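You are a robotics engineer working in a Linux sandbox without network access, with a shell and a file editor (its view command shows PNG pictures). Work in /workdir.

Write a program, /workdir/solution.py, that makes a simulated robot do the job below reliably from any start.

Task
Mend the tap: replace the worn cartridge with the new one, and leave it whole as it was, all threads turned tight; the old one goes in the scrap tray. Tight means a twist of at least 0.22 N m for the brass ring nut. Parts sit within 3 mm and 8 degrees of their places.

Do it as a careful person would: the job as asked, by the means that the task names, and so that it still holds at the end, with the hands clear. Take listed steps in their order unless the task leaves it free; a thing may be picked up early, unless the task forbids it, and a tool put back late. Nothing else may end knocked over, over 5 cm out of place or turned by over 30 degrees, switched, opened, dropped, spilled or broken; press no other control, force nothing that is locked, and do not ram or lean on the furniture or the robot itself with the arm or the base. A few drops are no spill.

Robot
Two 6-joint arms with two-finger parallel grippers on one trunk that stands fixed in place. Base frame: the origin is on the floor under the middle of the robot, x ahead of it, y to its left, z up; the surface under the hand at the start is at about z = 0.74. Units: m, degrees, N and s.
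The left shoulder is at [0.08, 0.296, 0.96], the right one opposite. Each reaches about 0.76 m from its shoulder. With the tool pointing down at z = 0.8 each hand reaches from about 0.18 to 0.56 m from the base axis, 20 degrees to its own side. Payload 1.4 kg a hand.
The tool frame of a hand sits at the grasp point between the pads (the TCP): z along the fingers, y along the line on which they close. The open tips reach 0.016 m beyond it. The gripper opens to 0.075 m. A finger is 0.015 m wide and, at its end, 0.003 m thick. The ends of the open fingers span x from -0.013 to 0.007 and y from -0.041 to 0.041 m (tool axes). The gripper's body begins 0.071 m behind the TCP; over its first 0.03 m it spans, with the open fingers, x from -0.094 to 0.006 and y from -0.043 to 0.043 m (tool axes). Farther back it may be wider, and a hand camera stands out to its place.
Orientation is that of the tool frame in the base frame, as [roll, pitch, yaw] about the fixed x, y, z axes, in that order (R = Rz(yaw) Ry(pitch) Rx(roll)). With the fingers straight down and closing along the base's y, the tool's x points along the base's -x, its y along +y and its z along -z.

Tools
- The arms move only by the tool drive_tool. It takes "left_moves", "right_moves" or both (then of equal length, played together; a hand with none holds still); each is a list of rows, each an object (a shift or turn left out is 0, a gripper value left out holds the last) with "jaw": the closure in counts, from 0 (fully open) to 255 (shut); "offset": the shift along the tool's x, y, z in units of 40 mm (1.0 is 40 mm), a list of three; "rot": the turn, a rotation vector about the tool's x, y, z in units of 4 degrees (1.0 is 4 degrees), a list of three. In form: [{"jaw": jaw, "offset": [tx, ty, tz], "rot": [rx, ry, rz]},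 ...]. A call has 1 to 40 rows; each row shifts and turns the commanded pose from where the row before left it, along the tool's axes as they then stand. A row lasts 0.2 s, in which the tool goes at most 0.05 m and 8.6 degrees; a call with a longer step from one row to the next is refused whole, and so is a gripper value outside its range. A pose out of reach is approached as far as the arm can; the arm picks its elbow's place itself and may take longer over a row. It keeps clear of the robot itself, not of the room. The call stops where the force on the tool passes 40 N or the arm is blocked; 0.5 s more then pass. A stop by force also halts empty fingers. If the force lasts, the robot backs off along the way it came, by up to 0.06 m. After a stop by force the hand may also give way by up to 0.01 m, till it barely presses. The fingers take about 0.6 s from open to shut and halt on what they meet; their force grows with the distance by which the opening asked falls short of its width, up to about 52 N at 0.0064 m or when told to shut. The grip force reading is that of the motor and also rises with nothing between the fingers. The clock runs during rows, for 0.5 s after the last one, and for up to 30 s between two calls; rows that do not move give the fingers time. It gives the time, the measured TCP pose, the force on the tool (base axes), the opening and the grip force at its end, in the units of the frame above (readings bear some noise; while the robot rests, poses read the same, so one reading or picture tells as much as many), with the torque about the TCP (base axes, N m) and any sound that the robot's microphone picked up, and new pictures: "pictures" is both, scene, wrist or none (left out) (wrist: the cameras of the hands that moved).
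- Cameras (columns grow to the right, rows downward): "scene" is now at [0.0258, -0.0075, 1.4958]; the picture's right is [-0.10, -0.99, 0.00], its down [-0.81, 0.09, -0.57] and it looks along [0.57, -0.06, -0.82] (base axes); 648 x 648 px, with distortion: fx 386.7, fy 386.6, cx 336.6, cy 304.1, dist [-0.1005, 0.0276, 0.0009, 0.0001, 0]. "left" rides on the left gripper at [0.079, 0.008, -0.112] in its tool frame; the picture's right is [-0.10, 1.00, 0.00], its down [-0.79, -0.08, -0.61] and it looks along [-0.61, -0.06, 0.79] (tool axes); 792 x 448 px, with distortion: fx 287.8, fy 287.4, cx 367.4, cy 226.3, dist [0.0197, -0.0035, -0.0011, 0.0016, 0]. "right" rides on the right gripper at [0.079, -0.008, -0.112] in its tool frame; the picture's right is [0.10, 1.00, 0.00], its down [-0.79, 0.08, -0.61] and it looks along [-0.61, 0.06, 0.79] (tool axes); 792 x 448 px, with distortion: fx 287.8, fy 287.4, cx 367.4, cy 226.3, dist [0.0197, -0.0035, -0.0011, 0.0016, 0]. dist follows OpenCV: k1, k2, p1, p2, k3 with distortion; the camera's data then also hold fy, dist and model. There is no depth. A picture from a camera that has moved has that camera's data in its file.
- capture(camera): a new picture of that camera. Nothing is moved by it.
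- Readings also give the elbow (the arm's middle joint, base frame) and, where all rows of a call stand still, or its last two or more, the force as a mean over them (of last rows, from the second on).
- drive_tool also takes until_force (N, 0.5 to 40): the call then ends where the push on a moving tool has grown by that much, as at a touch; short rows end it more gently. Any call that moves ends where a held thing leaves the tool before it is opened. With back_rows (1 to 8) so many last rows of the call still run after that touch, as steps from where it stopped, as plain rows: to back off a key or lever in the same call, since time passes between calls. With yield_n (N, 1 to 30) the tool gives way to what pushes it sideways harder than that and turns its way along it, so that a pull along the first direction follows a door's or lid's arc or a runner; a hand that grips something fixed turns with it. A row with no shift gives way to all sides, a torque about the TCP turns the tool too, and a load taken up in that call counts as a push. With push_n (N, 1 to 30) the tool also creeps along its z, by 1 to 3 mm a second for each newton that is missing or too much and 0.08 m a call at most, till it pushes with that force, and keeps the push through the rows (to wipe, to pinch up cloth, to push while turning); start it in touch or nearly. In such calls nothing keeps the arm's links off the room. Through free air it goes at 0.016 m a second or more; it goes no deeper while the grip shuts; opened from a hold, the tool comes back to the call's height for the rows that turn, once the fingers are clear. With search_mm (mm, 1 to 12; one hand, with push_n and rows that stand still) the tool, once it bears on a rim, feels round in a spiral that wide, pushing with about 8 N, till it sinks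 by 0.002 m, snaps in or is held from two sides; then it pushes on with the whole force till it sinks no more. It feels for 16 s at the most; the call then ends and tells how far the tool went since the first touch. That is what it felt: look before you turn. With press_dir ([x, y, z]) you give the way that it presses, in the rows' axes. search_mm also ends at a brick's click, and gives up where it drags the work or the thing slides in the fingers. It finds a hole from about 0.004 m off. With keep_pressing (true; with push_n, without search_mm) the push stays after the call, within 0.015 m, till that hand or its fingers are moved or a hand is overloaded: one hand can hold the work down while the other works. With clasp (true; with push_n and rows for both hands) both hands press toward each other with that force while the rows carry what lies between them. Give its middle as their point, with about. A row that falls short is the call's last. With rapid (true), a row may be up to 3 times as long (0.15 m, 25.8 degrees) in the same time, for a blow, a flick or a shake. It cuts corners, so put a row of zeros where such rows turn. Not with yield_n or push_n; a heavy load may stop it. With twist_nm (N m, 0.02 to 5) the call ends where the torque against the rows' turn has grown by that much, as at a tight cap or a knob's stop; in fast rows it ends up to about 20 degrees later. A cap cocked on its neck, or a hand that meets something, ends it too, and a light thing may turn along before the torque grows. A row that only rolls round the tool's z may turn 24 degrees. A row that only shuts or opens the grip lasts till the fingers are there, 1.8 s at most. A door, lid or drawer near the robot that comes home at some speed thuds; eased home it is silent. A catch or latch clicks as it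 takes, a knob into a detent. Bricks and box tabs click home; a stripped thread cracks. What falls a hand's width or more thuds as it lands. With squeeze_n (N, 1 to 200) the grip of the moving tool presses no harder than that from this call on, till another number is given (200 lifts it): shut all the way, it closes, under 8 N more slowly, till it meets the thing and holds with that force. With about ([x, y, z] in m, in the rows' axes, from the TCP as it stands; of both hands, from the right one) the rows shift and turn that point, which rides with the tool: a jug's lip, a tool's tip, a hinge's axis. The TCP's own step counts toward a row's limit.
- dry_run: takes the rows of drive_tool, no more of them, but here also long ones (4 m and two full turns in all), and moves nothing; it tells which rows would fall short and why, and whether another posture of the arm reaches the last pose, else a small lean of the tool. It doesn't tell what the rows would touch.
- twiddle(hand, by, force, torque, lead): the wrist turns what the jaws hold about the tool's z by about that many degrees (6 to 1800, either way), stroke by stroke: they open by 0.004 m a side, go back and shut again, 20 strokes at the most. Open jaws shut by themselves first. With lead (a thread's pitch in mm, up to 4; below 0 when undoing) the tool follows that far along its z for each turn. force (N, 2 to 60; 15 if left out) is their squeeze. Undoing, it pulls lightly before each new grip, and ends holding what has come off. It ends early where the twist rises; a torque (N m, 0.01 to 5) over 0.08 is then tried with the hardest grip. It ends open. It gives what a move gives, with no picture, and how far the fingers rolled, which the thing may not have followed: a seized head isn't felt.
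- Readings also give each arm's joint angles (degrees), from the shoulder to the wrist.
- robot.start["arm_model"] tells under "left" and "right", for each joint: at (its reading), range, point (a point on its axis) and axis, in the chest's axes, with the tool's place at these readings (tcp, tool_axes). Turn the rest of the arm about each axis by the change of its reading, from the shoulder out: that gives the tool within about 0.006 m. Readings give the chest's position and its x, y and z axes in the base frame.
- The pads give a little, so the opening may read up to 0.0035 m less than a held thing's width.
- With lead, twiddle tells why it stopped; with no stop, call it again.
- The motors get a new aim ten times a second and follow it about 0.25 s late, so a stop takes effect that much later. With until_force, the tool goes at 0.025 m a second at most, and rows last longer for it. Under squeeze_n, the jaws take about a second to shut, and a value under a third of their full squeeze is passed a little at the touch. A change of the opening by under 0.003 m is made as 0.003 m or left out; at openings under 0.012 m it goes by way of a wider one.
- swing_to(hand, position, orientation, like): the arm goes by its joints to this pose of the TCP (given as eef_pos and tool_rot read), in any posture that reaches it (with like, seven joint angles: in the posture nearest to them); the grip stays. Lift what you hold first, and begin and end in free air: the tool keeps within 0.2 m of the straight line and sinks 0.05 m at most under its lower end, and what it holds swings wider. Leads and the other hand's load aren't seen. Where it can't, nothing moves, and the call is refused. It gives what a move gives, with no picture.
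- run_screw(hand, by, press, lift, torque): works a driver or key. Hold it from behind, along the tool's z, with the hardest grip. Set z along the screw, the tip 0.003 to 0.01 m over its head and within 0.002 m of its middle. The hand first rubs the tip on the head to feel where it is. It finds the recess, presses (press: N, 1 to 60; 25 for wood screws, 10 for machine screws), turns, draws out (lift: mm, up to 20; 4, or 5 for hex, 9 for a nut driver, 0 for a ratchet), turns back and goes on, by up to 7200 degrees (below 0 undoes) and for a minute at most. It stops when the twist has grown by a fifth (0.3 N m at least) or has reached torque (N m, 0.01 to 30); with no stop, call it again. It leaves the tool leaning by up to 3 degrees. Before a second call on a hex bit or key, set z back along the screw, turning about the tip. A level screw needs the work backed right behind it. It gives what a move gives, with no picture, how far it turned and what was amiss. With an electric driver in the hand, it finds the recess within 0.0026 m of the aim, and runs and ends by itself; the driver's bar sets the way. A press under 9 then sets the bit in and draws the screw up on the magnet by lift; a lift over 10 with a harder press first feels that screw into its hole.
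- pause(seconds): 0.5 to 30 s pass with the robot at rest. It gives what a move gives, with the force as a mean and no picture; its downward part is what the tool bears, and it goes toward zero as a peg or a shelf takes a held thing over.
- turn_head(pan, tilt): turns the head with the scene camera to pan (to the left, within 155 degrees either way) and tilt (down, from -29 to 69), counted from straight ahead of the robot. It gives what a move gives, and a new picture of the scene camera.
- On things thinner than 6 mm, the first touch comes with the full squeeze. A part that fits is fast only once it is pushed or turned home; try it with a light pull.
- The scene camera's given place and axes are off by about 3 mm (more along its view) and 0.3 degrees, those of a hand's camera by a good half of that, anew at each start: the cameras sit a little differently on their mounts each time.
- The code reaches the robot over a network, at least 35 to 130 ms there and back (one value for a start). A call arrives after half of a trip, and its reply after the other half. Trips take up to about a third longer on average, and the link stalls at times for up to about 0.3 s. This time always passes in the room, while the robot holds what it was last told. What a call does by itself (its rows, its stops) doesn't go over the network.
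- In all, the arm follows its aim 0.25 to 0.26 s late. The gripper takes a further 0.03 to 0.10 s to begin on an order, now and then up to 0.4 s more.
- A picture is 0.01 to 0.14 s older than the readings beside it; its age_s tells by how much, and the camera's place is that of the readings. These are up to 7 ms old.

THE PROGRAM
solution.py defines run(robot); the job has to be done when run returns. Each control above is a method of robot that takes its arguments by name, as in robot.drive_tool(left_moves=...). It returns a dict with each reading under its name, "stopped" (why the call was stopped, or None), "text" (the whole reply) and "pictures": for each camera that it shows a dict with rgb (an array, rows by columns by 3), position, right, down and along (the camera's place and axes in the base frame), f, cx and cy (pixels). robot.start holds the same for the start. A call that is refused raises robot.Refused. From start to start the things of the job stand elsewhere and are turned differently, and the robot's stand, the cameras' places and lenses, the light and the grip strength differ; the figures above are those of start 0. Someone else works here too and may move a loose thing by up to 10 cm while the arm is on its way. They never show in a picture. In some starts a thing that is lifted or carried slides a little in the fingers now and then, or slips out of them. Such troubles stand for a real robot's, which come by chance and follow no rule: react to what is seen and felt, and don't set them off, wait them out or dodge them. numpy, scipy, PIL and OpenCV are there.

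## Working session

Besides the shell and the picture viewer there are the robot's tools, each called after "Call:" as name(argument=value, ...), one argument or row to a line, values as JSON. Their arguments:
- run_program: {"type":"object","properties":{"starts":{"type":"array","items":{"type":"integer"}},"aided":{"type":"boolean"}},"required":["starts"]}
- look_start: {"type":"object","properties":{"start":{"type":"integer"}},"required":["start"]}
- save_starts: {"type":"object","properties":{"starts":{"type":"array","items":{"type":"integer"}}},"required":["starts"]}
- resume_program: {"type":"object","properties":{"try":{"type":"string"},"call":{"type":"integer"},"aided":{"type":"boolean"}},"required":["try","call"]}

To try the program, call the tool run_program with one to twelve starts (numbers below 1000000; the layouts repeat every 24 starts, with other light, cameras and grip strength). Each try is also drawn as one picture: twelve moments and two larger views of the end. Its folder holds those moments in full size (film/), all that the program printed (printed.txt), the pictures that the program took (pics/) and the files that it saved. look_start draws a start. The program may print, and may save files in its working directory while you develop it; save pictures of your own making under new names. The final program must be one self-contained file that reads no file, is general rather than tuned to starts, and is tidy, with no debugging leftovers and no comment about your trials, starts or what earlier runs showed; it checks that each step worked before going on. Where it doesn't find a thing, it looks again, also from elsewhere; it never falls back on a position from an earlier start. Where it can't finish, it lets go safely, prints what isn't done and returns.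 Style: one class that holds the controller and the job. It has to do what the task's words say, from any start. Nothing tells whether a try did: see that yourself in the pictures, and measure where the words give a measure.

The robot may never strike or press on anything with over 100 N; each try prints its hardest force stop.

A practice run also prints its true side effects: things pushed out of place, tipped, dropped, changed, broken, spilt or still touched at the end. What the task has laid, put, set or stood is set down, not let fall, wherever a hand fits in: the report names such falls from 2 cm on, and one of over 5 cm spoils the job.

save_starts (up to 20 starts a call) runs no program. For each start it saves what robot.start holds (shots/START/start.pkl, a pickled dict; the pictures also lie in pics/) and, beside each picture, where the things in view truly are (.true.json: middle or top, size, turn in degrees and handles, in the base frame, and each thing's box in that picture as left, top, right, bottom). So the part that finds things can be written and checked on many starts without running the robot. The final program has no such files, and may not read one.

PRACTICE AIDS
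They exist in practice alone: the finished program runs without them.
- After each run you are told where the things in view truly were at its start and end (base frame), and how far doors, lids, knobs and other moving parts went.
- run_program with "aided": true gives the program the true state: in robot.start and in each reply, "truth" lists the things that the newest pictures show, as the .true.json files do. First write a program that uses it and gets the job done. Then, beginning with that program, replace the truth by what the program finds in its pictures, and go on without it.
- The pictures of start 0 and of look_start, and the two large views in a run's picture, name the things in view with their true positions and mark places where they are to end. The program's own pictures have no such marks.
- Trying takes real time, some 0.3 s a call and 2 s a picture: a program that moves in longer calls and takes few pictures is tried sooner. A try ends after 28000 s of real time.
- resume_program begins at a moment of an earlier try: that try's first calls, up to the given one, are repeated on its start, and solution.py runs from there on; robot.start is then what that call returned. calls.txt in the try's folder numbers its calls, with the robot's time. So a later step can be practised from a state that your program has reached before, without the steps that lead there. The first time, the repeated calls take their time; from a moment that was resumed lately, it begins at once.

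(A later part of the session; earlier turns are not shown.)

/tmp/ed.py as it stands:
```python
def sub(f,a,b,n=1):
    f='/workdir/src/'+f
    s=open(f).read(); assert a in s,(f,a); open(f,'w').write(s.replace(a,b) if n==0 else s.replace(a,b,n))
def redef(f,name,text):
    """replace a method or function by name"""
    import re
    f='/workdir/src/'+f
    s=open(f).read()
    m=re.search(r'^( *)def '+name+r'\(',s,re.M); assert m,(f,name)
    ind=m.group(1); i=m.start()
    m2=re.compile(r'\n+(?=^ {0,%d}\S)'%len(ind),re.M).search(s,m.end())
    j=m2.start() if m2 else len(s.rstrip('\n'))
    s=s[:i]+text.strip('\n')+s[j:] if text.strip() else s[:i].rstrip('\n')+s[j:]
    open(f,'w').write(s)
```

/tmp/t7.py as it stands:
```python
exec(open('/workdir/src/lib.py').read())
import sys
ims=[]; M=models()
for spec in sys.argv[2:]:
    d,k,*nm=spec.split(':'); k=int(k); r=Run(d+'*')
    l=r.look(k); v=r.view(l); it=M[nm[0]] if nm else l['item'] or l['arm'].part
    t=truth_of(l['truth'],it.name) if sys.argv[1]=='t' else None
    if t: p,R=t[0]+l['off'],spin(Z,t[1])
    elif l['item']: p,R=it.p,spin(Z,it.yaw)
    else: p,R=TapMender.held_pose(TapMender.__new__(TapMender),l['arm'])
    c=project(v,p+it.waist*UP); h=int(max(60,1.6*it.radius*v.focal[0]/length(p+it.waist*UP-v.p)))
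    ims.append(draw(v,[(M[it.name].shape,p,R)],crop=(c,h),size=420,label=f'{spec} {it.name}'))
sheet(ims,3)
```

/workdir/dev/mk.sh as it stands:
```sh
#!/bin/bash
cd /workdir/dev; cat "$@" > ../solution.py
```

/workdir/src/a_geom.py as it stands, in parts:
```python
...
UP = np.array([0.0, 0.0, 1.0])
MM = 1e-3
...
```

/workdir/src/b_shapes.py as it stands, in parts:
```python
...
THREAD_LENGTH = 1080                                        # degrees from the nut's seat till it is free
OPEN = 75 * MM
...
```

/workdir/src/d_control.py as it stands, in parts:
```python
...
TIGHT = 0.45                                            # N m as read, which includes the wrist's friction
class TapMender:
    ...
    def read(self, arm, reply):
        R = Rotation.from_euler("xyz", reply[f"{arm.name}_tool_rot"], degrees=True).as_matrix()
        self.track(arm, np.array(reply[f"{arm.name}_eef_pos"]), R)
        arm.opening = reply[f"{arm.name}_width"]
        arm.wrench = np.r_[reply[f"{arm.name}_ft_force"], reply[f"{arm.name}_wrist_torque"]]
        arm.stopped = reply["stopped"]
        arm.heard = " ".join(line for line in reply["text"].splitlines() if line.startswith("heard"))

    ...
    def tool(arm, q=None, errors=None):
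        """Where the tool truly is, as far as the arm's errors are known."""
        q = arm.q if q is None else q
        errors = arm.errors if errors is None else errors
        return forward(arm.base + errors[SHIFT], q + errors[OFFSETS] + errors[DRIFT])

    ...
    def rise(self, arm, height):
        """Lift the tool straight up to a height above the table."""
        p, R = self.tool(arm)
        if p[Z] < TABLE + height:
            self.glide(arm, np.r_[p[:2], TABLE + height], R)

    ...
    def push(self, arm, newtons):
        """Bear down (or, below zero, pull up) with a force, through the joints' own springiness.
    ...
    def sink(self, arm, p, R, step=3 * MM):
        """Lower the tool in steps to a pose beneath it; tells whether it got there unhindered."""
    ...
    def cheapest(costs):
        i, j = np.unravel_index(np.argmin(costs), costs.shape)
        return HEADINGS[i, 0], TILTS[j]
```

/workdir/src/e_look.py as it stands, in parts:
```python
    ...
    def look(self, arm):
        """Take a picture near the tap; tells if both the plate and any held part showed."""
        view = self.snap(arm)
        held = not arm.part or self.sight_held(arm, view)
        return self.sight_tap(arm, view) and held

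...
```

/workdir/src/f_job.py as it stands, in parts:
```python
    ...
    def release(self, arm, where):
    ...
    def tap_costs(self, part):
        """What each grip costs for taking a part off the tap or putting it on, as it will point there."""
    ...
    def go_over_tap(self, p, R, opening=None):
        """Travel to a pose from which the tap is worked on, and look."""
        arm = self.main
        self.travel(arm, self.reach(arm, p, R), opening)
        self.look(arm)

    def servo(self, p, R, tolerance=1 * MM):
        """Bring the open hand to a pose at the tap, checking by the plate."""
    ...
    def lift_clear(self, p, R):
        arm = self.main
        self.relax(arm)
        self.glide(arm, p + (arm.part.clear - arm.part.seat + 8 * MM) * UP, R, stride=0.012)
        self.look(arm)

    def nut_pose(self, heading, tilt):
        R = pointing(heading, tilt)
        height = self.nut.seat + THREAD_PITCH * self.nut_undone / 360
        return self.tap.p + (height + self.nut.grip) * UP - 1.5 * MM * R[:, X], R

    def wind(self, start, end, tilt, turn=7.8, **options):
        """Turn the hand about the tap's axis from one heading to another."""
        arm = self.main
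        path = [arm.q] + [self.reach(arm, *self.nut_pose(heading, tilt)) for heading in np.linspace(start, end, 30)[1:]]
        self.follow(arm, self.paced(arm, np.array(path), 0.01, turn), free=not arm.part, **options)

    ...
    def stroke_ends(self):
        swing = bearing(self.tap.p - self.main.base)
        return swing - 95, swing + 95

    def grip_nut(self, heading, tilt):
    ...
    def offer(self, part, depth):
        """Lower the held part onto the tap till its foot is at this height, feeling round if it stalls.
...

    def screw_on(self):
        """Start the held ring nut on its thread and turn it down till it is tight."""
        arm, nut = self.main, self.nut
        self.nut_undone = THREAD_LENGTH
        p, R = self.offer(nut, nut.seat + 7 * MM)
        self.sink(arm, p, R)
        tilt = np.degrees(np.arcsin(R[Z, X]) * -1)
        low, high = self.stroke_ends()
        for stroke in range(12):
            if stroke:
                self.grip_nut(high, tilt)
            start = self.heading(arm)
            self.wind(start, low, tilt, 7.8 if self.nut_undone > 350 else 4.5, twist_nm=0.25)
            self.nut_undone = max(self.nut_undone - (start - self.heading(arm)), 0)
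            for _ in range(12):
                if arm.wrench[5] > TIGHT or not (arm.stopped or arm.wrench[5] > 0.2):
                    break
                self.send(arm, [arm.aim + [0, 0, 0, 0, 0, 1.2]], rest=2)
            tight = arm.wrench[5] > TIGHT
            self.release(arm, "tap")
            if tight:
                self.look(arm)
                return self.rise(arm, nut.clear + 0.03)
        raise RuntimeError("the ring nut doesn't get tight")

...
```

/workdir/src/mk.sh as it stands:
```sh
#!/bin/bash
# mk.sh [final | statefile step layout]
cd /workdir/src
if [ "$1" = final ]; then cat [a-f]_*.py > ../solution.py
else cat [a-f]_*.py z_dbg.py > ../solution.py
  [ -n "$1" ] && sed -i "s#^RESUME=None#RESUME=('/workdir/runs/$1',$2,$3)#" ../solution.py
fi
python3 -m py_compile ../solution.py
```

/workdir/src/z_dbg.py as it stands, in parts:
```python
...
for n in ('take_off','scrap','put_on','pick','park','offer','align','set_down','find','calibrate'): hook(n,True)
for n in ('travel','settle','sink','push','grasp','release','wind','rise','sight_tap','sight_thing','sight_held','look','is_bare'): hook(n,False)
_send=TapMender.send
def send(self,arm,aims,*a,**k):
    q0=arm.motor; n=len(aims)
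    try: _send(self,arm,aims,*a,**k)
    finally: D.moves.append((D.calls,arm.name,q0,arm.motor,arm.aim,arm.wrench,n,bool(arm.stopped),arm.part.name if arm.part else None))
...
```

View /tmp/m.png

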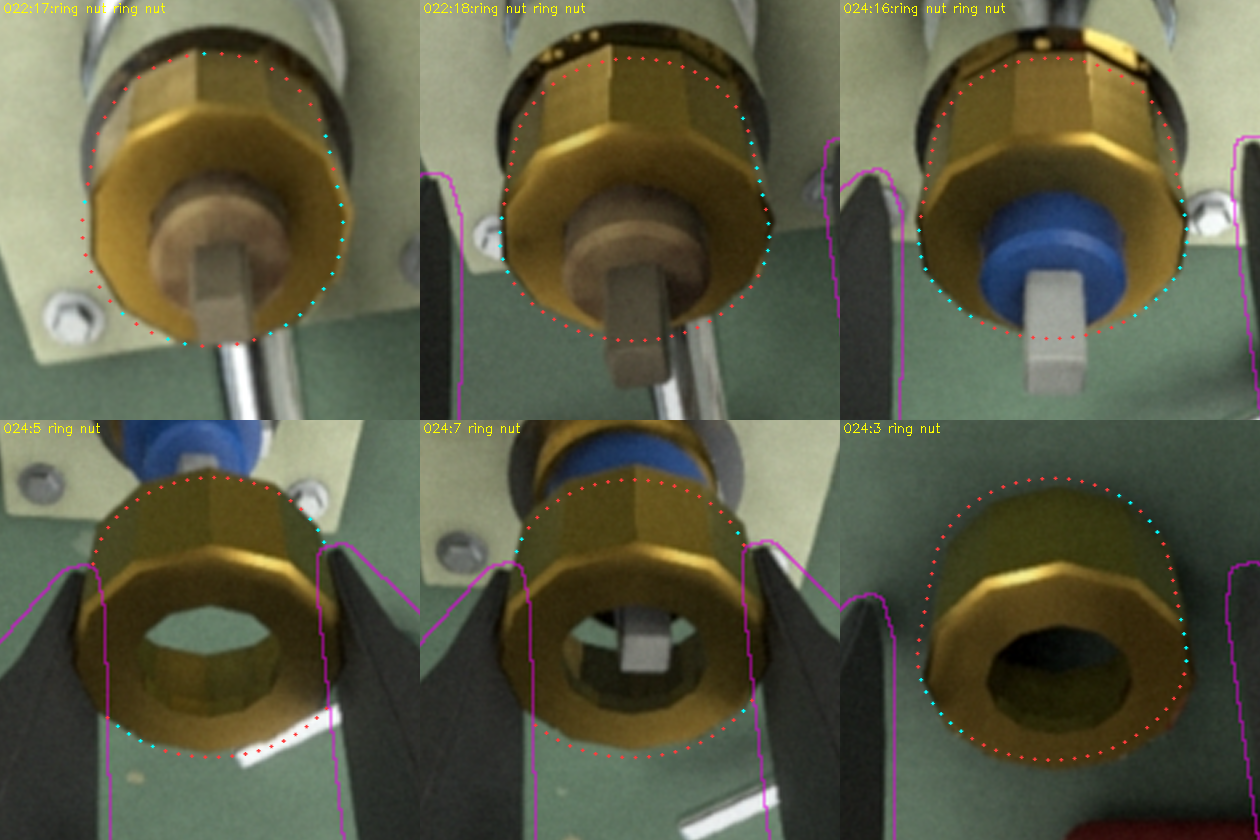

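```bash
cd /workdir/src; python3 - <<'EOF'
exec(open('/tmp/ed.py').read())
redef('f_job.py','screw_on','''
    def tighten(self):
        """Turn the held nut on by small steps; tells whether it got tight."""
        arm = self.main
        for _ in range(12):
            self.send(arm, [arm.aim + [0, 0, 0, 0, 0, 1.2]], rest=2)
            if arm.wrench[5] > TIGHT:
                return True
        return False

    def screw_on(self):
        """Start the held ring nut on its thread and turn it down till it is tight."""
        arm, nut = self.main, self.nut
        self.nut_undone = THREAD_LENGTH
        p, R = self.offer(nut, nut.seat + 12 * MM)
        self.sink(arm, p - 5 * MM * UP, R)
        tilt = -np.degrees(np.arcsin(R[Z, X]))
        low, high = self.stroke_ends()
        for stroke in range(12):
            if stroke:
                self.grip_nut(high, tilt)
            start = self.heading(arm)
            self.wind(start, low, tilt, 7.8 if self.nut_undone > 350 else 4.5, twist_nm=0.25)
            self.nut_undone = max(self.nut_undone - (start - self.heading(arm)), 0)
            tight = (arm.stopped or arm.wrench[5] > 0.2) and self.tighten()
            if not stroke and self.nut_lifts():
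                raise RuntimeError("the ring nut hasn't caught its thread")
            self.release(arm, "tap")
            if tight:
                self.look(arm)
                return self.rise(arm, nut.clear + 0.03)
        raise RuntimeError("the ring nut doesn't get tight")
''')
redef('f_job.py','unscrew','''
    def nut_lifts(self):
        """Pull lightly at the held nut and, if it is free of its thread, lift it off."""
        arm = self.main
        p, R = self.tool(arm)
        self.push(arm, -7)
        if self.tool(arm)[0][Z] < p[Z] + 4 * MM:
            return False
        self.nut_undone = THREAD_LENGTH
        self.lift_clear(p, R)
        return True

    def unscrew(self):
        """Undo the ring nut stroke by stroke, till a light pull lifts it."""
        arm = self.main
        heading, tilt = self.cheapest(self.tap_costs(self.nut))
        low, high = self.stroke_ends()
        p, R = self.nut_pose(low, tilt)
        self.go_over_tap(p + 0.06 * UP, R, OPEN)
        self.servo(p, R, 2 * MM)
        for _ in range(12):
            self.grip_nut(low, tilt)
            self.wind(low, high, tilt)
            self.nut_undone = min(self.nut_undone + self.heading(arm) - low, THREAD_LENGTH)
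            if self.nut_undone > THREAD_LENGTH / 2 and self.nut_lifts():
                return
            self.release(arm, "tap")
        raise RuntimeError("the ring nut doesn't come off")
''')
sub('z_dbg.py',"'look','is_bare')","'look','is_bare','tighten')")
EOF
./mk.sh
```

```text
(no output)
```

Call:
run_program(
  starts=[4,6,13,9],
  aided=true,
)

```text
start 4: the program ran to its end; ended at 563 s after 433 calls; force stops 0; side effects: none; picture: runs/025_start4/film.png
truly, at the start (base frame, m): new cartridge middle [0.472, -0.116, 0.773], turned 128.0 degrees; chrome dome middle [0.49, 0.3, 0.832], turned -90.0 degrees; tap lever middle [0.49, 0.268, 0.871], turned -90.0 degrees; scrap tray top [0.455, 0.033, 0.744], turned -86.0 degrees; 60 mm tile wedge middle [0.305, -0.31, 0.746], turned -99.0 degrees; scrap tray middle [0.455, 0.033, 0.755], turned -86.0 degrees
truly, at the end (base frame, m): chrome dome middle [0.49, 0.3, 0.832], turned -90.0 degrees; tap lever middle [0.49, 0.268, 0.871], turned -91.0 degrees; worn cartridge middle [0.454, 0.034, 0.777], turned -120.0 degrees; scrap tray top [0.455, 0.033, 0.744], turned -86.0 degrees; 60 mm tile wedge middle [0.305, -0.31, 0.746], turned -99.0 degrees

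start 6: the program ran to its end; ended at 418 s after 357 calls; force stops 0; side effects: mt nut is still touched; picture: runs/025_start6/film.png
truly, at the start (base frame, m): new cartridge middle [0.337, 0.238, 0.773], turned -105.0 degrees; chrome dome middle [0.49, 0.3, 0.832], turned -90.0 degrees; tap lever middle [0.49, 0.268, 0.871], turned -90.0 degrees; scrap tray top [0.438, -0.14, 0.744], turned -68.0 degrees; 60 mm tile wedge middle [0.305, -0.31, 0.746], turned -99.0 degrees; scrap tray middle [0.438, -0.14, 0.755], turned -68.0 degrees
truly, at the end (base frame, m): new cartridge middle [0.488, 0.301, 0.839], turned -90.0 degrees; brass ring nut middle [0.487, 0.299, 0.905], turned 132.0 degrees; chrome dome middle [0.38, 0.132, 0.757], turned -128.0 degrees; tap lever middle [0.395, 0.488, 0.757], turned 30.0 degrees; worn cartridge middle [0.441, -0.139, 0.777], turned 169.0 degrees; scrap tray top [0.438, -0.14, 0.744], turned -68.0 degrees; leaflet middle [0.809, 0.011, 0.873], turned -97.0 degrees; 60 mm tile wedge middle [0.305, -0.31, 0.746], turned -99.0 degrees
FAILED ^^^^^^^^^^^
  File "solution.py", line 1281, in put_on
    self.screw_on() if part is self.nut else self.push_on(part)
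    ~~~~~~~~~~~~~^^
  File "solution.py", line 1244, in screw_on
    raise RuntimeError("the ring nut hasn't caught its thread")
RuntimeError: the ring nut hasn't caught its thread

start 13: the program ran to its end; ended at 661 s after 499 calls; force stops 0; side effects: none; picture: runs/025_start13/film.png
truly, at the start (base frame, m): new cartridge middle [0.477, 0.08, 0.773], turned 104.0 degrees; chrome dome middle [0.49, 0.35, 0.832], turned -90.0 degrees; tap lever middle [0.49, 0.318, 0.871], turned -90.0 degrees; scrap tray top [0.583, -0.059, 0.744], turned -81.0 degrees; 60 mm tile wedge middle [0.305, -0.26, 0.746], turned -99.0 degrees; scrap tray middle [0.583, -0.059, 0.755], turned -81.0 degrees
truly, at the end (base frame, m): new cartridge middle [0.478, 0.394, 0.793], turned 136.0 degrees; chrome dome middle [0.49, 0.35, 0.832], turned -81.0 degrees; tap lever middle [0.49, 0.318, 0.871], turned -91.0 degrees; worn cartridge middle [0.584, -0.059, 0.777], turned 159.0 degrees; scrap tray top [0.583, -0.059, 0.744], turned -81.0 degrees

start 9: the program ran to its end; ended at 286 s after 199 calls; force stops 0; side effects: none; picture: runs/025_start9/film.png
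truly, at the start (base frame, m): new cartridge middle [0.476, -0.414, 0.773], turned 31.0 degrees; chrome dome middle [0.523, -0.24, 0.832], turned -135.0 degrees; tap lever middle [0.5, -0.263, 0.871], turned -135.0 degrees; worn cartridge middle [0.522, -0.24, 0.838], turned -135.0 degrees; scrap tray top [0.373, -0.356, 0.744], turned 150.0 degrees; scrap tray middle [0.373, -0.356, 0.755], turned 150.0 degrees; leaflet middle [0.601, -0.613, 0.873], turned -148.0 degrees
truly, at the end (base frame, m): new cartridge middle [0.522, -0.243, 0.844], turned 136.0 degrees; brass ring nut middle [0.325, -0.052, 0.753], turned -139.0 degrees; chrome dome middle [0.356, -0.51, 0.757], turned -165.0 degrees; tap lever middle [0.417, -0.14, 0.757], turned 1.0 degrees; worn cartridge middle [0.376, -0.362, 0.777], turned -126.0 degrees; scrap tray top [0.373, -0.356, 0.744], turned 150.0 degrees; scrap tray middle [0.373, -0.356, 0.755], turned 150.0 degrees; leaflet middle [0.601, -0.613, 0.873], turned -148.0 degrees
FAILED tion.py", line 1281, in put_on
    self.screw_on() if part is self.nut else self.push_on(part)
                                             ~~~~~~~~~~~~^^^^^^
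  File "solution.py", line 1217, in push_on
    raise RuntimeError(f"the {part.name} isn't home")
RuntimeError: the new cartridge isn't home
```

```bash
cd /workdir/src; ./lg 025_start13 "put_on(new" 75 "settle|rise"; echo ======; ./lg 025_start9 "put_on(new" 40 "settle|rise"
```

```text
> put_on(new cartridge) #195 t284.1
  travel(right) #196 t291.5 r p[-455.1 -919.3 257.1] h-96 tl9.8,0.8 w57.5 F[0.5 -0.6 0.5] Tz0.00
  > pick(left,new cartridge) #196 t291.5
    travel(left,0.058) #197 t299.5 l p[-14.4 -273.5 112.6] h-140 tl5.5,0.2 w58.5 F[-3.7 3.3 -1.] Tz0.03
    > find(left,new cartridge) #197 t299.5
      sight_thing(new cartridge,0.13,left) pic 38 True [(38, 0.68)] [-13.8 -272.7 0.] 13 ERR [0.2 -2.5 0.] yaw -1.1 tilt 0.0/0
    sight_thing(new cartridge,0,left) pic 39 True [(46, 0.72)] [-13.1 -272.5 0.] 13 ERR [0.9 -2.3 0.] yaw -1.2 tilt 0.0/0
    sight_thing(new cartridge,0,left) pic 40 True [(57, 0.74)] [-14.1 -273.1 0.] -162 ERR [-0.1 -2.8 0.] yaw -175.9 tilt 0.0/0
    grasp(left,new cartridge) #208 t307.9 l p[-15.1 -274.5 36.8] h-140 tl4.8,-0.2 w33.3 F[1.5 -2.6 0.] Tz0.03
    sight_held(left) pic 41 True [(45, 0.73)] hold [6. 0.2 36.2] x [1.1 0.6 0.2 -0.2 -0.2 -0.6] ERR [-0.3 -1.5 1.9] yaw -176.4 tilt 1.0/1
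  > offer(new cartridge,0.073) #210 t309.5
    travel(left,None) #211 t314.0 l p[-22.6 22.3 134.9] h-115 tl-10.3,20.5 w33.3 F[0.8 -1.5 1.1] Tz0.02
    sight_held(left) pic 42 True [(41, 0.67)] hold [5.8 0.2 36.8] x [0.2 -0.2 -0.6 0.1 -0.5 0.6] ERR [15.1 2.7 7.2] yaw -170.1 tilt 26.5/26
    sight_tap(left) pic 42 True [(109, 0.87)] x [-0.1 2.3 -0.4 0.1 0.1 0.1] p [-23.3 20.1 135.]
     held at [-6.5 26.2 102.3] ERR [15.3 0.8 7.3] yaw -170.1 tilt 26.5/26
    > align() #215 t317.2
      sight_held(left) pic 43 True [(44, 0.71)] hold [5.9 0.3 36.4] x [-0.1 0. 0.4 0.7 0.1 -0.8] ERR [15.6 2.1 7.1] yaw -171.3 tilt 26.6/26
      sight_tap(left) pic 43 True [(107, 0.83)] x [0.5 0.2 0.2 -0.1 0. -0.] p [-23.1 21.4 119.1]
       held at [-6.5 28. 86.8] ERR [15.3 1.7 6.8] yaw -171.3 tilt 26.6/26
      sight_held(left) pic 44 True [(42, 0.69)] hold [5.7 0.2 36.4] x [-0.2 -0.1 -0.1 0.2 -0.2 0.2] ERR [14.1 0. 6.4] yaw -171.3 tilt 26.5/26
      sight_tap(left) pic 44 True [(103, 0.8)] x [-0.5 -1. -0.4 -0.2 0.1 -0.2] p [-24.7 19.9 118.2]
       held at [-8.3 26.2 85.7] ERR [14.4 0.8 6.7] yaw -171.1 tilt 26.7/26
      sight_held(left) pic 45 True [(42, 0.67)] hold [5.8 0.1 36.3] x [-0. 0.1 0.1 0.4 -0.2 -0.2] ERR [14.8 0.6 7.9] yaw -171.4 tilt 27.1/26
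      sight_tap(left) pic 45 True [(99, 0.79)] x [0. -1.8 -0.3 -0.1 0. -0.1] p [-24.4 21.9 119.4]
       held at [-8.1 28.5 87.2] ERR [14.7 2.1 8.2] yaw -171.3 tilt 27.2/26
      sight_held(left) pic 46 True [(38, 0.63)] hold [5.5 0.2 36.9] x [0.2 -0.3 -0.6 0.3 -0.1 -0.7] ERR [14.9 2.8 7.1] yaw -172.2 tilt 27.0/25
      sight_tap(left) pic 46 True [(103, 0.8)] x [-0. 2.1 0.2 0.2 0. 0.2] p [-23.3 19.6 118.7]
       held at [-6.8 25.6 85.7] ERR [15. 1.2 6.7] yaw -172.3 tilt 27.0/25
    sink(left) True #237 t335.9 l p[-21.5 26. 107.6] h-115 tl-11.8,20.4 w33.3 F[-0.5 1. 3.9] Tz-0.02
  sink(left) True #239 t337.4 l p[-13.8 30.3 101.2] h-115 tl-13.3,21.5 w33.3 F[0.1 4.1 3.3] Tz0.06
  push(left,10) #240 t338.6 l p[-33.7 28.3 79.7] h-114 tl-10.2,17.2 w33.3 F[0.4 1.4 2.5] Tz0.03
  push(left,15) #241 t339.8 l p[-36.8 28.2 76.9] h-113 tl-9.5,16.9 w33.3 F[0.8 0.4 12.] Tz0.01
  push(left,19) #242 t341.0 l p[-37.9 28.1 75.6] h-112 tl-8.9,17.0 w33.3 F[-0.4 0.7 16.] Tz0.01
  push(left,23) #243 t342.2 l p[-40.9 27.5 72.3] h-111 tl-8.1,16.9 w33.3 F[-2.5 1.1 19.2] Tz-0.02
  push(left,27) #244 t343.4 l p[-42.7 26.7 68.2] h-109 tl-7.1,16.7 w33.3 F[-0.2 0.8 24.2] Tz0.01
  sight_held(left) pic 47 True [(42, 0.7)] hold [5.3 -0. 37.2] x [-0.2 -0.1 -0.3 -0.1 0.1 1.] ERR [12.8 -0.7 3.9] yaw -172.2 tilt 24.3/23
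  sight_tap(left) pic 47 True [(97, 0.76)] x [-0.7 -3.1 -1.1 -0.3 0.2 -0.2] p [-35. 31.4 80.]
   held at [-20.6 38.2 46.] ERR [13.1 1.9 5.] yaw -172.1 tilt 24.6/23
  release(left,tap) #248 t346.7 l p[-41.3 33.4 78.5] h-108 tl-8.7,17.0 w58.2 F[-2.4 1.5 1.4] Tz-0.08
> put_on(ring nut) #249 t347.9
  > pick(left,ring nut) #249 t347.9
    travel(left,0.07) #250 t354.4 l p[-226.2 246.7 93.1] h50 tl4.8,-0.9 w70.3 F[-2.9 -4.9 -0.5] Tz0.00
    > find(left,ring nut) #250 t354.4
      sight_thing(ring nut,0.13,left) pic 48 True [(40, 0.83)] [-229.9 250.8 0.] 0 ERR [-2.9 1.8 0.] yaw 0.0 tilt 0.0/0
    sight_thing(ring nut,0,left) pic 49 True [(45, 0.79)] [-230.9 251.1 0.] 3 ERR [-3.9 2.1 0.] yaw 0.0 tilt 0.0/0
    sight_thing(ring nut,0,left) pic 50 True [(66, 0.99)] [-230.9 250.6 0.] 6 ERR [-3.9 1.6 0.] yaw 0.0 tilt 0.0/0
    grasp(left,ring nut) #258 t360.3 l p[-228.7 253.8 20.4] h50 tl5.5,0.3 w46.5 F[-1.6 -1. -0.2] Tz0.03
    sight_held(left) pic 51 True [(42, 0.98)] hold [4.1 0.3 17.6] x [0.8 1.4 2.5 0. 0.1 -0.9] ERR [-4.3 1.5 2.8] yaw 0.0 tilt 0.2/0
  > offer(ring nut,0.088) #260 t361.9
    travel(left,None) #261 t365.4 l p[-2.1 4.6 170.6] h100 tl6.1,0.7 w46.3 F[-4.4 -0.3 -2.5] Tz0.00
    sight_held(left) pic 52 True [(38, 0.86)] hold [4.8 0.4 17.4] x [0. -0.7 0.2 -0.2 0.1 -0.8] ERR [-0.5 -1.6 -0.2] yaw 0.0 tilt 0.8/1
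    sight_tap(left) pic 52 True [(90, 0.95)] x [-0.4 -0.1 -0.6 -0.1 0.1 0.] p [-2.3 4.3 171.1]
     held at [-2.4 1.4 153.3] ERR [-0.4 -1.6 0.3] yaw 0.0 tilt 0.7/1
    > align() #265 t367.9
      sight_held(left) pic 53 True [(29, 0.66)] hold [4.9 0.4 17.3] x [0. -0.1 0.1 -0.2 0. -0.6] ERR [0.3 -1.1 -0.3] yaw 0.0 tilt 0.3/1
      sight_tap(left) pic 53 True [(88, 0.89)] x [0.6 -0.4 -0.5 -0.1 -0.1 0.] p [-0.3 4.3 120.8]
       held at [-0.1 1.1 103.1] ERR [-0.1 -0.9 0.1] yaw 0.0 tilt 0.2/1
      sight_held(left) pic 54 True [(29, 0.64)] hold [4.6 0.4 17.5] x [-0.1 0.2 -0.2 -0.2 -0. 0.] ERR [-0.5 -0.6 0.6] yaw 0.0 tilt 0.4/1
      sight_tap(left) pic 54 True [(86, 0.87)] x [-0. 0.2 0.1 -0. -0. -0.] p [0.4 5.2 120.4]
       held at [0.6 2.2 102.5] ERR [-0.4 -0.8 0.5] yaw 0.0 tilt 0.4/1
      sight_held(left) pic 55 True [(29, 0.64)] hold [4.9 0.4 17.3] x [0.1 -0.3 0.2 -0.2 -0. 0.1] ERR [0.1 -2.3 0.6] yaw 0.0 tilt 0.2/1
      sight_tap(left) pic 55 True [(90, 0.91)] x [-0. -0.3 0.2 -0.1 -0. 0.] p [0. 2.9 121.2]
       held at [0.2 -0.2 103.4] ERR [0.2 -2.2 0.4] yaw 0.0 tilt 0.1/1
    sink(left) True #279 t377.6 l p[0.5 3.5 103.6] h101 tl6.1,-0.2 w46.3 F[8.2 0.6 0.2] Tz-0.05
  sink(left) False #282 t379.9 l p[0.4 3.8 102.2] h101 tl6.3,-0.2 w46.3 F[1.6 1.5 5.9] Tz0.00
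  wind(101,-87.8,6.18,7.8) #283 t388.5 l p[1.6 -1.8 98.1] h-88 tl6.1,-0.1 w46.1 F[1.9 -0.1 -2.9] Tz0.11
  push(left,-7) #284 t389.7 l p[0.8 -1.3 98.9] h-88 tl5.9,-0.1 w46.1 F[4.6 0.9 -7.] Tz0.05
  release(left,tap) #286 t391.5 l p[1.5 -1.8 98.1] h-88 tl5.8,0.1 w70.1 F[-1.6 0.1 -2.] Tz-0.02
  wind(-87.6,102,6.18) #287 t397.7 l p[1.8 0.7 103.4] h102 tl6.0,-0.8 w70.1 F[4.6 0.1 0.1] Tz-0.05
  sight_tap(left) pic 56 True [(85, 0.79)] x [0.1 0.7 -0. 0.1 -0. 0.2] p [1. 0.9 103.2]
  grasp(left,ring nut) #292 t401.4 l p[0.5 1.4 99.5] h102 tl6.1,-0.2 w45.5 F[4.1 0.9 1.] Tz0.04
  wind(102,-87.8,6.18,7.8) #293 t409.4 l p[1.4 -2. 98.9] h-88 tl6.5,0.2 w45.4 F[2.7 0.6 0.5] Tz0.07
  release(left,tap) #295 t411.1 l p[1. -2.1 98.9] h-88 tl6.5,0.1 w70.4 F[0. 0.5 -0.6] Tz-0.04
  wind(-87.6,102,6.18) #296 t417.4 l p[1.7 2.6 100.7] h102 tl6.5,-0.5 w70.4 F[4.3 1.3 -1.1] Tz-0.07
  sight_tap(left) pic 57 True [(82, 0.81)] x [0. 0.2 0.1 0. -0. 0.1] p [0.9 3.3 100.8]
======
> put_on(new cartridge) #148 t225.9
  > pick(right,new cartridge) #148 t225.9
    travel(right,0.058) #149 t232.1 r p[-50.6 -172.5 109.4] h-130 tl4.5,-1.6 w58.0 F[-4.2 1.9 -0.4] Tz0.06
    > find(right,new cartridge) #149 t232.1
      sight_thing(new cartridge,0.13,right) pic 30 True [(43, 0.91)] [-46.6 -175. 0.] -143 ERR [0.9 -1.8 0.] yaw -84.4 tilt 0.0/0
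    travel(right,0.058) #151 t237.8 r p[-45.3 -173.3 112.] h10 tl5.0,0.4 w58.0 F[-4.6 0.2 -1.] Tz-0.05
    > find(right,new cartridge) #151 t237.8
      sight_thing(new cartridge,0.13,right) pic 31 True [(42, 0.88)] [-47. -175.4 0.] 28 ERR [0.6 -2.3 0.] yaw 86.7 tilt 0.0/0
    travel(right,0.058) #153 t243.2 r p[-49.7 -176.7 114.2] h-120 tl5.2,-0.6 w58.0 F[-1.5 1.7 1.1] Tz0.05
    > find(right,new cartridge) #153 t243.2
      sight_thing(new cartridge,0.13,right) pic 32 True [(43, 0.93)] [-46.5 -175.2 0.] -149 ERR [1. -2.1 0.] yaw -89.6 tilt 0.0/0
    travel(right,0.058) #155 t248.5 r p[-43.1 -174.2 111.9] h10 tl5.5,-0.0 w58.0 F[-6. 0.9 -0.1] Tz-0.05
    > find(right,new cartridge) #155 t248.5
      sight_thing(new cartridge,0.13,right) pic 33 True [(44, 0.9)] [-46.9 -175.8 0.] 28 ERR [0.6 -2.6 0.] yaw 87.4 tilt 0.0/0
    sight_thing(new cartridge,0,right) pic 34 True [(49, 0.91)] [-47. -176.2 0.] 27 ERR [0.5 -3. 0.] yaw 86.5 tilt 0.0/0
    sight_thing(new cartridge,0,right) pic 35 True [(66, 0.88)] [-46.9 -175.4 0.] 25 ERR [0.6 -2.2 0.] yaw 84.4 tilt 0.0/0
    grasp(right,new cartridge) #164 t255.7 r p[-46.4 -174.4 37.6] h10 tl5.0,-0.1 w36.3 F[0. -0.4 1.5] Tz0.00
    sight_held(right) pic 36 True [(51, 0.8)] hold [2.3 0.4 39.] x [1.7 0.7 -1.5 -0.2 -1.2 0.5] ERR [1.6 -2. -0.2] yaw 84.9 tilt 0.5/1
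  > offer(new cartridge,0.073) #166 t257.2
    travel(right,None) #167 t261.7 r p[-0.4 -0.7 146.1] h118 tl4.1,0.9 w36.3 F[-5.9 -0.8 -2.2] Tz-0.06
    sight_held(right) pic 37 True [(34, 0.54)] hold [2.3 0.2 39.2] x [0.1 0.1 -0.2 -1.1 -0.8 1.5] ERR [-1.3 0.1 -2.] yaw 85.8 tilt 1.2/1
    sight_tap(right) pic 37 True [(112, 0.74)] x [-0.1 1.2 -0.3 0.2 -0.1 0.2] p [-0.9 -1.4 146.4]
     held at [-1.8 -1.5 107.2] ERR [-1.2 -0.7 -1.8] yaw 85.6 tilt 1.3/1
    > align() #171 t264.2
      sight_held(right) pic 38 False [(27, 0.43)] hold [2.3 0.2 39.2] x [-0. 0.2 -0.7 -0.7 -0.5 1.4] ERR [-0.3 1.4 -1.2] yaw 85.5 tilt 0.3/1
      sight_tap(right) pic 38 True [(108, 0.74)] x [0.7 0.7 0.6 0.1 -0.2 -0.] p [0.7 -1.7 128.5]
       held at [-0.4 -0.9 89.2] ERR [-0.7 0.9 -1.8] yaw 85.6 tilt 0.1/1
      sight_held(right) pic 39 False [(29, 0.47)] hold [2.3 0.2 39.2] x [0. -0.2 -0.2 -0.8 -0.4 0.7] ERR [-0.7 0. -2.6] yaw 85.8 tilt 0.3/0
      sight_tap(right) pic 39 True [(107, 0.73)] x [0.3 -0.6 -0.1 -0.1 -0.1 0.1] p [1.4 -1.2 128.7]
       held at [0.4 -0.4 89.5] ERR [-0.9 0.4 -2.5] yaw 85.7 tilt 0.3/0
      sight_held(right) pic 40 True [(34, 0.55)] hold [2.2 0.3 39.9] x [-0.1 0.1 -0.7 -0.8 -0.4 1.] ERR [-1. 0.6 -3.1] yaw 86.7 tilt 1.1/0
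      sight_tap(right) pic 40 True [(106, 0.73)] x [0.1 0. 0.1 0. -0. 0.] p [1.4 -1.2 128.8]
       held at [0.3 -0.2 88.8] ERR [-1. 0.6 -3.2] yaw 86.7 tilt 1.0/0
    sink(right) True #186 t273.8 r p[1.3 -1.7 111.4] h116 tl6.2,0.6 w36.3 F[1.8 -0.4 0.6] Tz0.00
  sink(right) False #189 t276.1 r p[1.4 -1.9 110.1] h116 tl6.1,0.5 w36.3 F[6.2 1.6 6.1] Tz-0.06
  push(right,10) #190 t277.3 r p[0.4 -1.1 108.7] h116 tl6.5,0.8 w36.3 F[-1.3 0.1 7.1] Tz-0.01
  push(right,15) #191 t278.4 r p[-0.8 -0.7 107.7] h116 tl6.8,1.0 w36.3 F[-5.1 -1.8 9.9] Tz-0.05
  push(right,19) #192 t279.7 r p[-0.7 -0.1 106.7] h116 tl7.0,1.0 w36.3 F[-3.4 -0.7 15.1] Tz0.01
  push(right,23) #193 t280.9 r p[-0.9 0.9 106.2] h117 tl7.3,1.2 w36.3 F[-2.2 -0.5 19.4] Tz-0.02
  push(right,27) #194 t282.0 r p[-1.6 1.3 104.8] h117 tl7.6,1.6 w36.3 F[-3.8 -1.2 23.1] Tz-0.05
```

```bash
cd /workdir/src; sed -i 's/Run(d+.\*.)/Run(d if "_" in d else d+"*")/' /tmp/t7.py; python3 /tmp/t7.py t 025_start13:38 025_start13:40 025_start13:41 025_start9:30 025_start9:35 025_start9:38; ./lg 025_start6 "put_on(ring" 40 "settle|rise|sight_"
```

```text
> put_on(ring nut) #260 t336.4
  > pick(left,ring nut) #260 t336.4
    travel(left,0.07) #261 t341.0 l p[-209.9 277.7 96.7] h50 tl5.3,-0.0 w69.8 F[0.8 0.1 2.2] Tz0.01
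    > find(left,ring nut) #261 t341.0
    grasp(left,ring nut) #271 t348.3 l p[-215.6 279.4 20.3] h50 tl4.9,-0.1 w46.1 F[-0.1 0.1 -0.5] Tz-0.04
  > offer(ring nut,0.088) #273 t349.9
    travel(left,None) #274 t353.6 l p[-4.6 3.2 175.8] h90 tl5.4,-0.2 w46.1 F[-3.5 1.1 -1.2] Tz-0.03
     held at [-4.9 1.2 156.9] ERR [1.1 -0.8 -0.1] yaw 0.0 tilt 0.1/1
    > align() #278 t356.2
       held at [-0.7 -0.5 104.2] ERR [0.3 -0.5 0.2] yaw 0.0 tilt 0.1/1
       held at [-2.5 0.2 103.2] ERR [0.5 -0.8 0.2] yaw 0.0 tilt 0.6/1
       held at [-0.5 -0.2 103.2] ERR [0.5 -0.2 0.2] yaw 0.0 tilt 0.3/1
    sink(left) False #296 t368.5 l p[1. 1.7 116.3] h90 tl5.3,-1.0 w46.1 F[5.1 1. 7.7] Tz-0.01
    > align() #297 t369.3
       held at [-1.1 0.4 103.9] ERR [0.9 -0.6 -0.1] yaw 0.0 tilt 0.2/1
       held at [-1.4 0.5 103.5] ERR [-0.4 -0.5 -0.5] yaw 0.0 tilt 0.3/1
       held at [-0.9 -0.5 103.6] ERR [0.1 -0.5 -0.4] yaw 0.0 tilt 0.3/0
       held at [-0.4 -0.7 103.4] ERR [-0.4 -0.7 0.4] yaw 0.0 tilt 0.0/0
    sink(left) False #316 t381.2 l p[1.8 2.9 118.6] h88 tl5.2,-1.1 w46.1 F[3.7 1.5 5.3] Tz-0.01
    > align() #317 t382.1
       held at [-0.9 1.5 102.8] ERR [0.1 -1.5 -0.2] yaw 0.0 tilt 0.3/0
       held at [-0.2 1.3 104.4] ERR [-0.2 -0.7 -0.6] yaw 0.0 tilt 0.1/0
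    sink(left) False #330 t390.7 l p[-0.4 2.1 109.5] h92 tl4.9,-0.8 w46.1 F[2.8 -0.2 5.8] Tz-0.02
    > align() #331 t391.5
       held at [-1.2 -2.3 103.5] ERR [-0.2 -0.3 0.5] yaw 0.0 tilt 0.4/1
       held at [-1.2 0.1 103.6] ERR [-0.2 -0.9 -0.4] yaw 0.0 tilt 0.3/0
       held at [-0.1 -2.1 102.9] ERR [-0.1 -1.1 -0.1] yaw 0.0 tilt 0.3/1
    sink(left) True #349 t403.5 l p[-2.4 0.3 105.1] h84 tl5.6,-0.9 w45.8 F[0.5 0.3 1.3] Tz-0.06
  sink(left) False #352 t405.8 l p[-1. -0. 103.2] h84 tl5.3,-0.9 w45.8 F[0.1 -0.5 7.1] Tz0.08
  wind(84.2,-95,5.33,7.8) #353 t413.8 l p[0.3 -0. 101.5] h-95 tl5.0,0.4 w45.4 F[8.6 -0.3 -1.4] Tz0.08
  push(left,-7) #354 t415.0 l p[-3.2 0.8 110.8] h-95 tl4.8,0.2 w45.4 F[-0.2 -0.1 -3.3] Tz-0.01
   held at [-2.3 0.8 152.4] ERR [0.7 1.8 2.4] yaw 0.0 tilt 0.9/4
Traceback (most recent call last):
 File "solution.py", line 1391, in run
 try: job.mend()
 ~~~~~~~~^^
 File "solution.py", line 1293, in mend
 step(part)
 ~~~~^^^^^^
 File "solution.py", line 1358, in g
```

View /tmp/m.png

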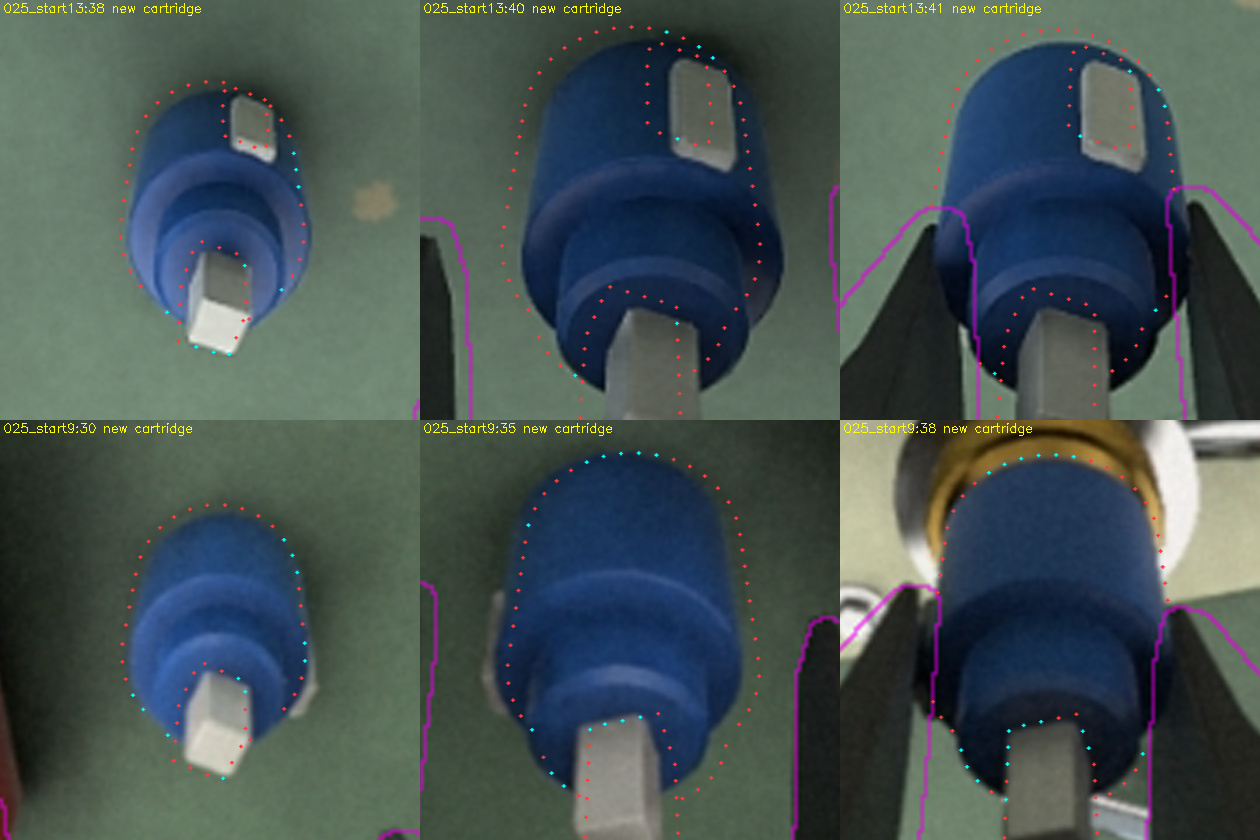

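```bash
cd /workdir/src; for s in 4 13; do ./lg 025_start$s "tighten" 1 ; ./lg 025_start$s "put_on(dome" 90 "settle|rise|sight_|travel|find|> al|> pick|> off"; done; ./lg 025_start6 "offer(ring" 30 | grep -E "settle|sink"
```

```text
  tighten() True #337 t472.6 l p[2. -1.8 95.] h-79 tl5.4,0.2 w45.3 F[-0.3 -0.7 0.] Tz0.49
> put_on(dome) #341 t476.1
    grasp(left,dome) #354 t490.1 l p[-183. 252.2 19.4] h40 tl4.9,0.0 w52.4 F[-0.3 0.5 0.6] Tz0.00
     held at [-1.6 1.1 155.9] ERR [-1.6 1.1 0.9] yaw 0.0 tilt 1.0/1
       held at [1.7 -0.3 106.7] ERR [-1.3 0.7 -0.3] yaw 0.0 tilt 0.1/1
       held at [0.5 -0.3 108.5] ERR [-0.5 -0.3 -0.5] yaw 0.0 tilt 0.4/1
    sink(left) True #374 t506.3 l p[1.2 0.4 97.7] h-0 tl3.3,0.6 w52.4 F[-4.7 -0.9 0.] Tz-0.03
  sink(left) True #375 t507.1 l p[1.2 0. 93.7] h-1 tl3.7,0.2 w52.4 F[2.8 0.5 0.8] Tz0.04
  push(left,10) #376 t508.2 l p[1.2 0.3 92.4] h-1 tl3.8,0.3 w52.4 F[4.7 -0.2 10.3] Tz0.01
  !! 377 ['heard: snap']
  push(left,15) #377 t509.4 l p[0.6 0.1 90.9] h-1 tl4.0,0.2 w52.4 F[0.6 -0.3 13.1] Tz0.03
   held at [-0.2 -0.1 74.4] ERR [-0.2 -0.1 -0.6] yaw 0.0 tilt 0.9/0
  release(left,tap) #381 t512.0 l p[1.7 0.3 92.5] h-1 tl4.3,0.1 w75.0 F[2.6 -0.4 -0.6] Tz0.00
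> put_on(lever) #382 t513.5
    grasp(left,lever) #392 t523.7 l p[-110.6 158.3 20.1] h30 tl4.8,0.3 w41.2 F[-2.2 -1.7 0.1] Tz-0.01
     held at [-2.9 -1. 151.3] ERR [2.1 1.5 0.3] yaw -0.6 tilt 0.7/1
       held at [-0.9 0.8 136.1] ERR [2.1 2.3 3.1] yaw 0.1 tilt 1.2/2
       held at [-0.3 -1.4 132.5] ERR [1.7 2.1 4.5] yaw -0.5 tilt 0.5/2
       held at [-0.8 -1.3 132.8] ERR [1.2 1.2 2.8] yaw -0.2 tilt 0.2/3
       held at [-1.8 -0.3 133.6] ERR [1.2 1.2 2.6] yaw 0.3 tilt 0.4/3
    sink(left) True #417 t543.4 l p[0.6 -0.4 145.5] h-90 tl2.9,2.1 w40.9 F[1.5 1.1 1.1] Tz-0.04
  sink(left) False #424 t548.6 l p[0.3 -0.3 138.] h-90 tl2.9,2.2 w40.9 F[2.3 0.8 5.6] Tz-0.04
  push(left,10) #425 t549.8 l p[0.3 -0.6 137.4] h-90 tl3.0,2.1 w40.9 F[0.6 0.9 7.] Tz-0.02
  push(left,15) #426 t550.9 l p[0.3 -0.6 134.3] h-90 tl3.0,2.0 w40.9 F[2. -0.3 12.4] Tz0.01
  !! 427 ['heard: snap']
  push(left,19) #427 t552.1 l p[-0.2 -0.6 132.8] h-90 tl3.0,1.8 w41.2 F[1.2 0.1 16.1] Tz0.00
   held at [1.3 1. 112.7] ERR [1.8 0.5 -1.3] yaw 0.3 tilt 0.5/1
  release(left,tap) #431 t554.8 l p[0.5 0.4 134.4] h-90 tl2.7,2.0 w65.1 F[-0.9 -0.2 -0.8] Tz0.02
  tighten() False #336 t508.7 l p[1.7 3.1 97.1] h-54 tl5.8,-0.4 w45.5 F[-0.9 -1.8 1.1] Tz0.30
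> put_on(dome) #351 t528.1
    grasp(left,dome) #363 t542.6 l p[-105.7 -186.5 20.5] h-50 tl5.1,0.0 w51.8 F[0.3 1.1 0.8] Tz0.03
     held at [-4.9 1.1 147.5] ERR [-1.9 1.1 3.5] yaw 0.0 tilt 1.8/4
       held at [0.7 -0. 105.] ERR [-1.3 -0. -0.] yaw 0.0 tilt 0.5/2
       held at [-0.5 0.3 108.7] ERR [-0.5 0.3 -0.3] yaw 0.0 tilt 0.1/1
    sink(left) False #383 t559.0 l p[5. -0.9 126.6] h-1 tl2.8,0.2 w51.7 F[7.2 -1. 7.] Tz0.03
       held at [-1.6 -0.2 106.9] ERR [-0.6 -0.2 -1.1] yaw 0.0 tilt 0.5/1
       held at [-0.2 -0.6 106.9] ERR [-1.2 0.4 -0.1] yaw 0.0 tilt 0.2/1
    sink(left) False #395 t567.2 l p[3.7 -0.3 126.3] h0 tl2.7,0.7 w51.7 F[8.3 0.2 7.4] Tz0.07
       held at [2. 0.8 109.4] ERR [-1. -0.2 -0.6] yaw 0.0 tilt 0.3/1
       held at [0.5 -0.2 106.6] ERR [-0.5 -0.2 -0.4] yaw 0.0 tilt 0.3/1
       held at [4. 1. 107.6] ERR [0. 0. -0.4] yaw 0.0 tilt 0.3/1
       held at [0.3 -1.2 108.4] ERR [0.3 -0.2 -0.6] yaw 0.0 tilt 0.4/1
    sink(left) False #418 t582.8 l p[6.3 1.1 126.7] h5 tl2.8,0.9 w51.7 F[7.6 1.1 8.9] Tz0.05
       held at [-4.3 -0.4 108.7] ERR [-1.3 0.6 -0.3] yaw 0.0 tilt 1.1/1
       held at [-1.1 -0.6 106.7] ERR [-1.1 0.4 -0.3] yaw 0.0 tilt 0.3/1
    sink(left) True #437 t596.9 l p[2.4 -0. 108.1] h-3 tl2.7,1.2 w51.7 F[4.4 1. 1.6] Tz-0.02
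  sink(left) True #440 t599.2 l p[3. -0.3 100.] h-3 tl2.6,1.3 w51.7 F[-6.6 -0.1 0.9] Tz-0.02
  push(left,10) #441 t600.5 l p[2.6 -0.6 98.8] h-3 tl2.5,1.2 w51.7 F[-2.2 -0.2 7.1] Tz-0.01
  push(left,15) #442 t601.7 l p[2.8 -0.8 97.4] h-3 tl2.4,1.1 w51.7 F[-1.9 0.4 12.9] Tz-0.04
  !! 443 ['heard: snap']
  push(left,19) #443 t602.9 l p[3.1 -2.5 95.9] h-3 tl2.6,0.5 w51.7 F[1.1 0.3 16.7] Tz-0.04
   held at [-0.5 -0.8 74.1] ERR [-0.5 -0.8 -0.9] yaw 0.0 tilt 1.0/0
  release(left,tap) #447 t607.1 l p[3.7 0.3 99.1] h-3 tl2.8,0.9 w74.8 F[0.1 -0.3 0.2] Tz0.02
> put_on(lever) #448 t608.9
    grasp(left,lever) #460 t620.9 l p[-140. 159.7 19.7] h30 tl5.0,-0.1 w41.2 F[3.4 1.5 -0.4] Tz-0.01
     held at [-1.6 -0.9 153.7] ERR [1.4 1.6 0.7] yaw -0.5 tilt 0.6/1
       held at [-1. -0.8 133.] ERR [1.5 1.7 1.] yaw 0.3 tilt 0.2/2
       held at [1.4 -0.7 133.8] ERR [1.4 0.8 0.8] yaw -0.3 tilt 0.6/2
       held at [0.1 -0.7 134.9] ERR [2.1 0.8 0.9] yaw -0.2 tilt 0.7/2
    sink(left) True #485 t642.1 l p[-1.1 -1.8 139.9] h-90 tl3.2,1.0 w41.2 F[-0.3 -1.2 -0.7] Tz0.03
  sink(left) True #489 t645.2 l p[0.9 0.2 134.6] h-91 tl2.8,1.6 w41.0 F[4.3 -0.1 6.1] Tz0.00
  push(left,10) #490 t646.4 l p[-0.5 -0.7 133.5] h-91 tl3.1,1.3 w41.0 F[2.3 0.3 6.4] Tz0.03
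  push(left,15) #491 t647.6 l p[-0.4 -1. 131.] h-91 tl3.2,1.0 w41.0 F[3.2 0.4 12.3] Tz0.06
  push(left,19) #492 t648.8 l p[-0.8 -1.3 129.9] h-91 tl3.3,0.9 w41.0 F[0.5 0.2 14.8] Tz0.06
  !! 493 ['heard: snap']
  push(left,23) #493 t650.0 l p[-1.2 -1.3 127.8] h-91 tl3.3,0.7 w41.2 F[-0.6 -0.5 19.2] Tz0.08
   held at [1.3 2. 114.4] ERR [1.7 1.5 0.4] yaw 1.1 tilt 0.5/0
  release(left,tap) #497 t652.9 l p[-1. -0.2 132.7] h-91 tl3.0,0.9 w65.1 F[-3.1 -0.3 -1.2] Tz-0.01
    settle(left,0.002) True #278 t356.2 l p[-1.2 1.8 159.] h90 tl5.1,0.0 w46.1 F[-0.9 -0.7 -3.] Tz-0.05
      settle(left,0.0007) False #282 t359.7 l p[0. 1. 123.4] h90 tl5.3,-0.5 w46.1 F[0.6 -0.1 -0.6] Tz0.00
      settle(left,0.0007) False #287 t362.9 l p[-2. 2.3 122.1] h90 tl5.4,0.2 w46.1 F[0.5 0.7 -1.3] Tz0.01
      settle(left,0.0007) True #289 t363.7 l p[0.1 1.5 122.4] h90 tl5.5,-0.2 w46.1 F[-4.2 0.2 -3.] Tz0.02
    sink(left) False #296 t368.5 l p[1. 1.7 116.3] h90 tl5.3,-1.0 w46.1 F[5.1 1. 7.7] Tz-0.01
      settle(left,0.0007) False #301 t372.4 l p[-1. 2.1 122.7] h89 tl5.4,-0.3 w46.1 F[-2.3 -1.1 0.] Tz-0.01
      settle(left,0.0007) True #303 t373.3 l p[-0.3 1.9 122.9] h89 tl5.3,-0.5 w46.1 F[-3.7 -0.8 -1.2] Tz0.02
      settle(left,0.0007) True #305 t374.1 l p[-0.3 0.9 122.8] h89 tl5.0,-0.5 w46.1 F[-4.2 -0.4 -0.9] Tz0.03
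```

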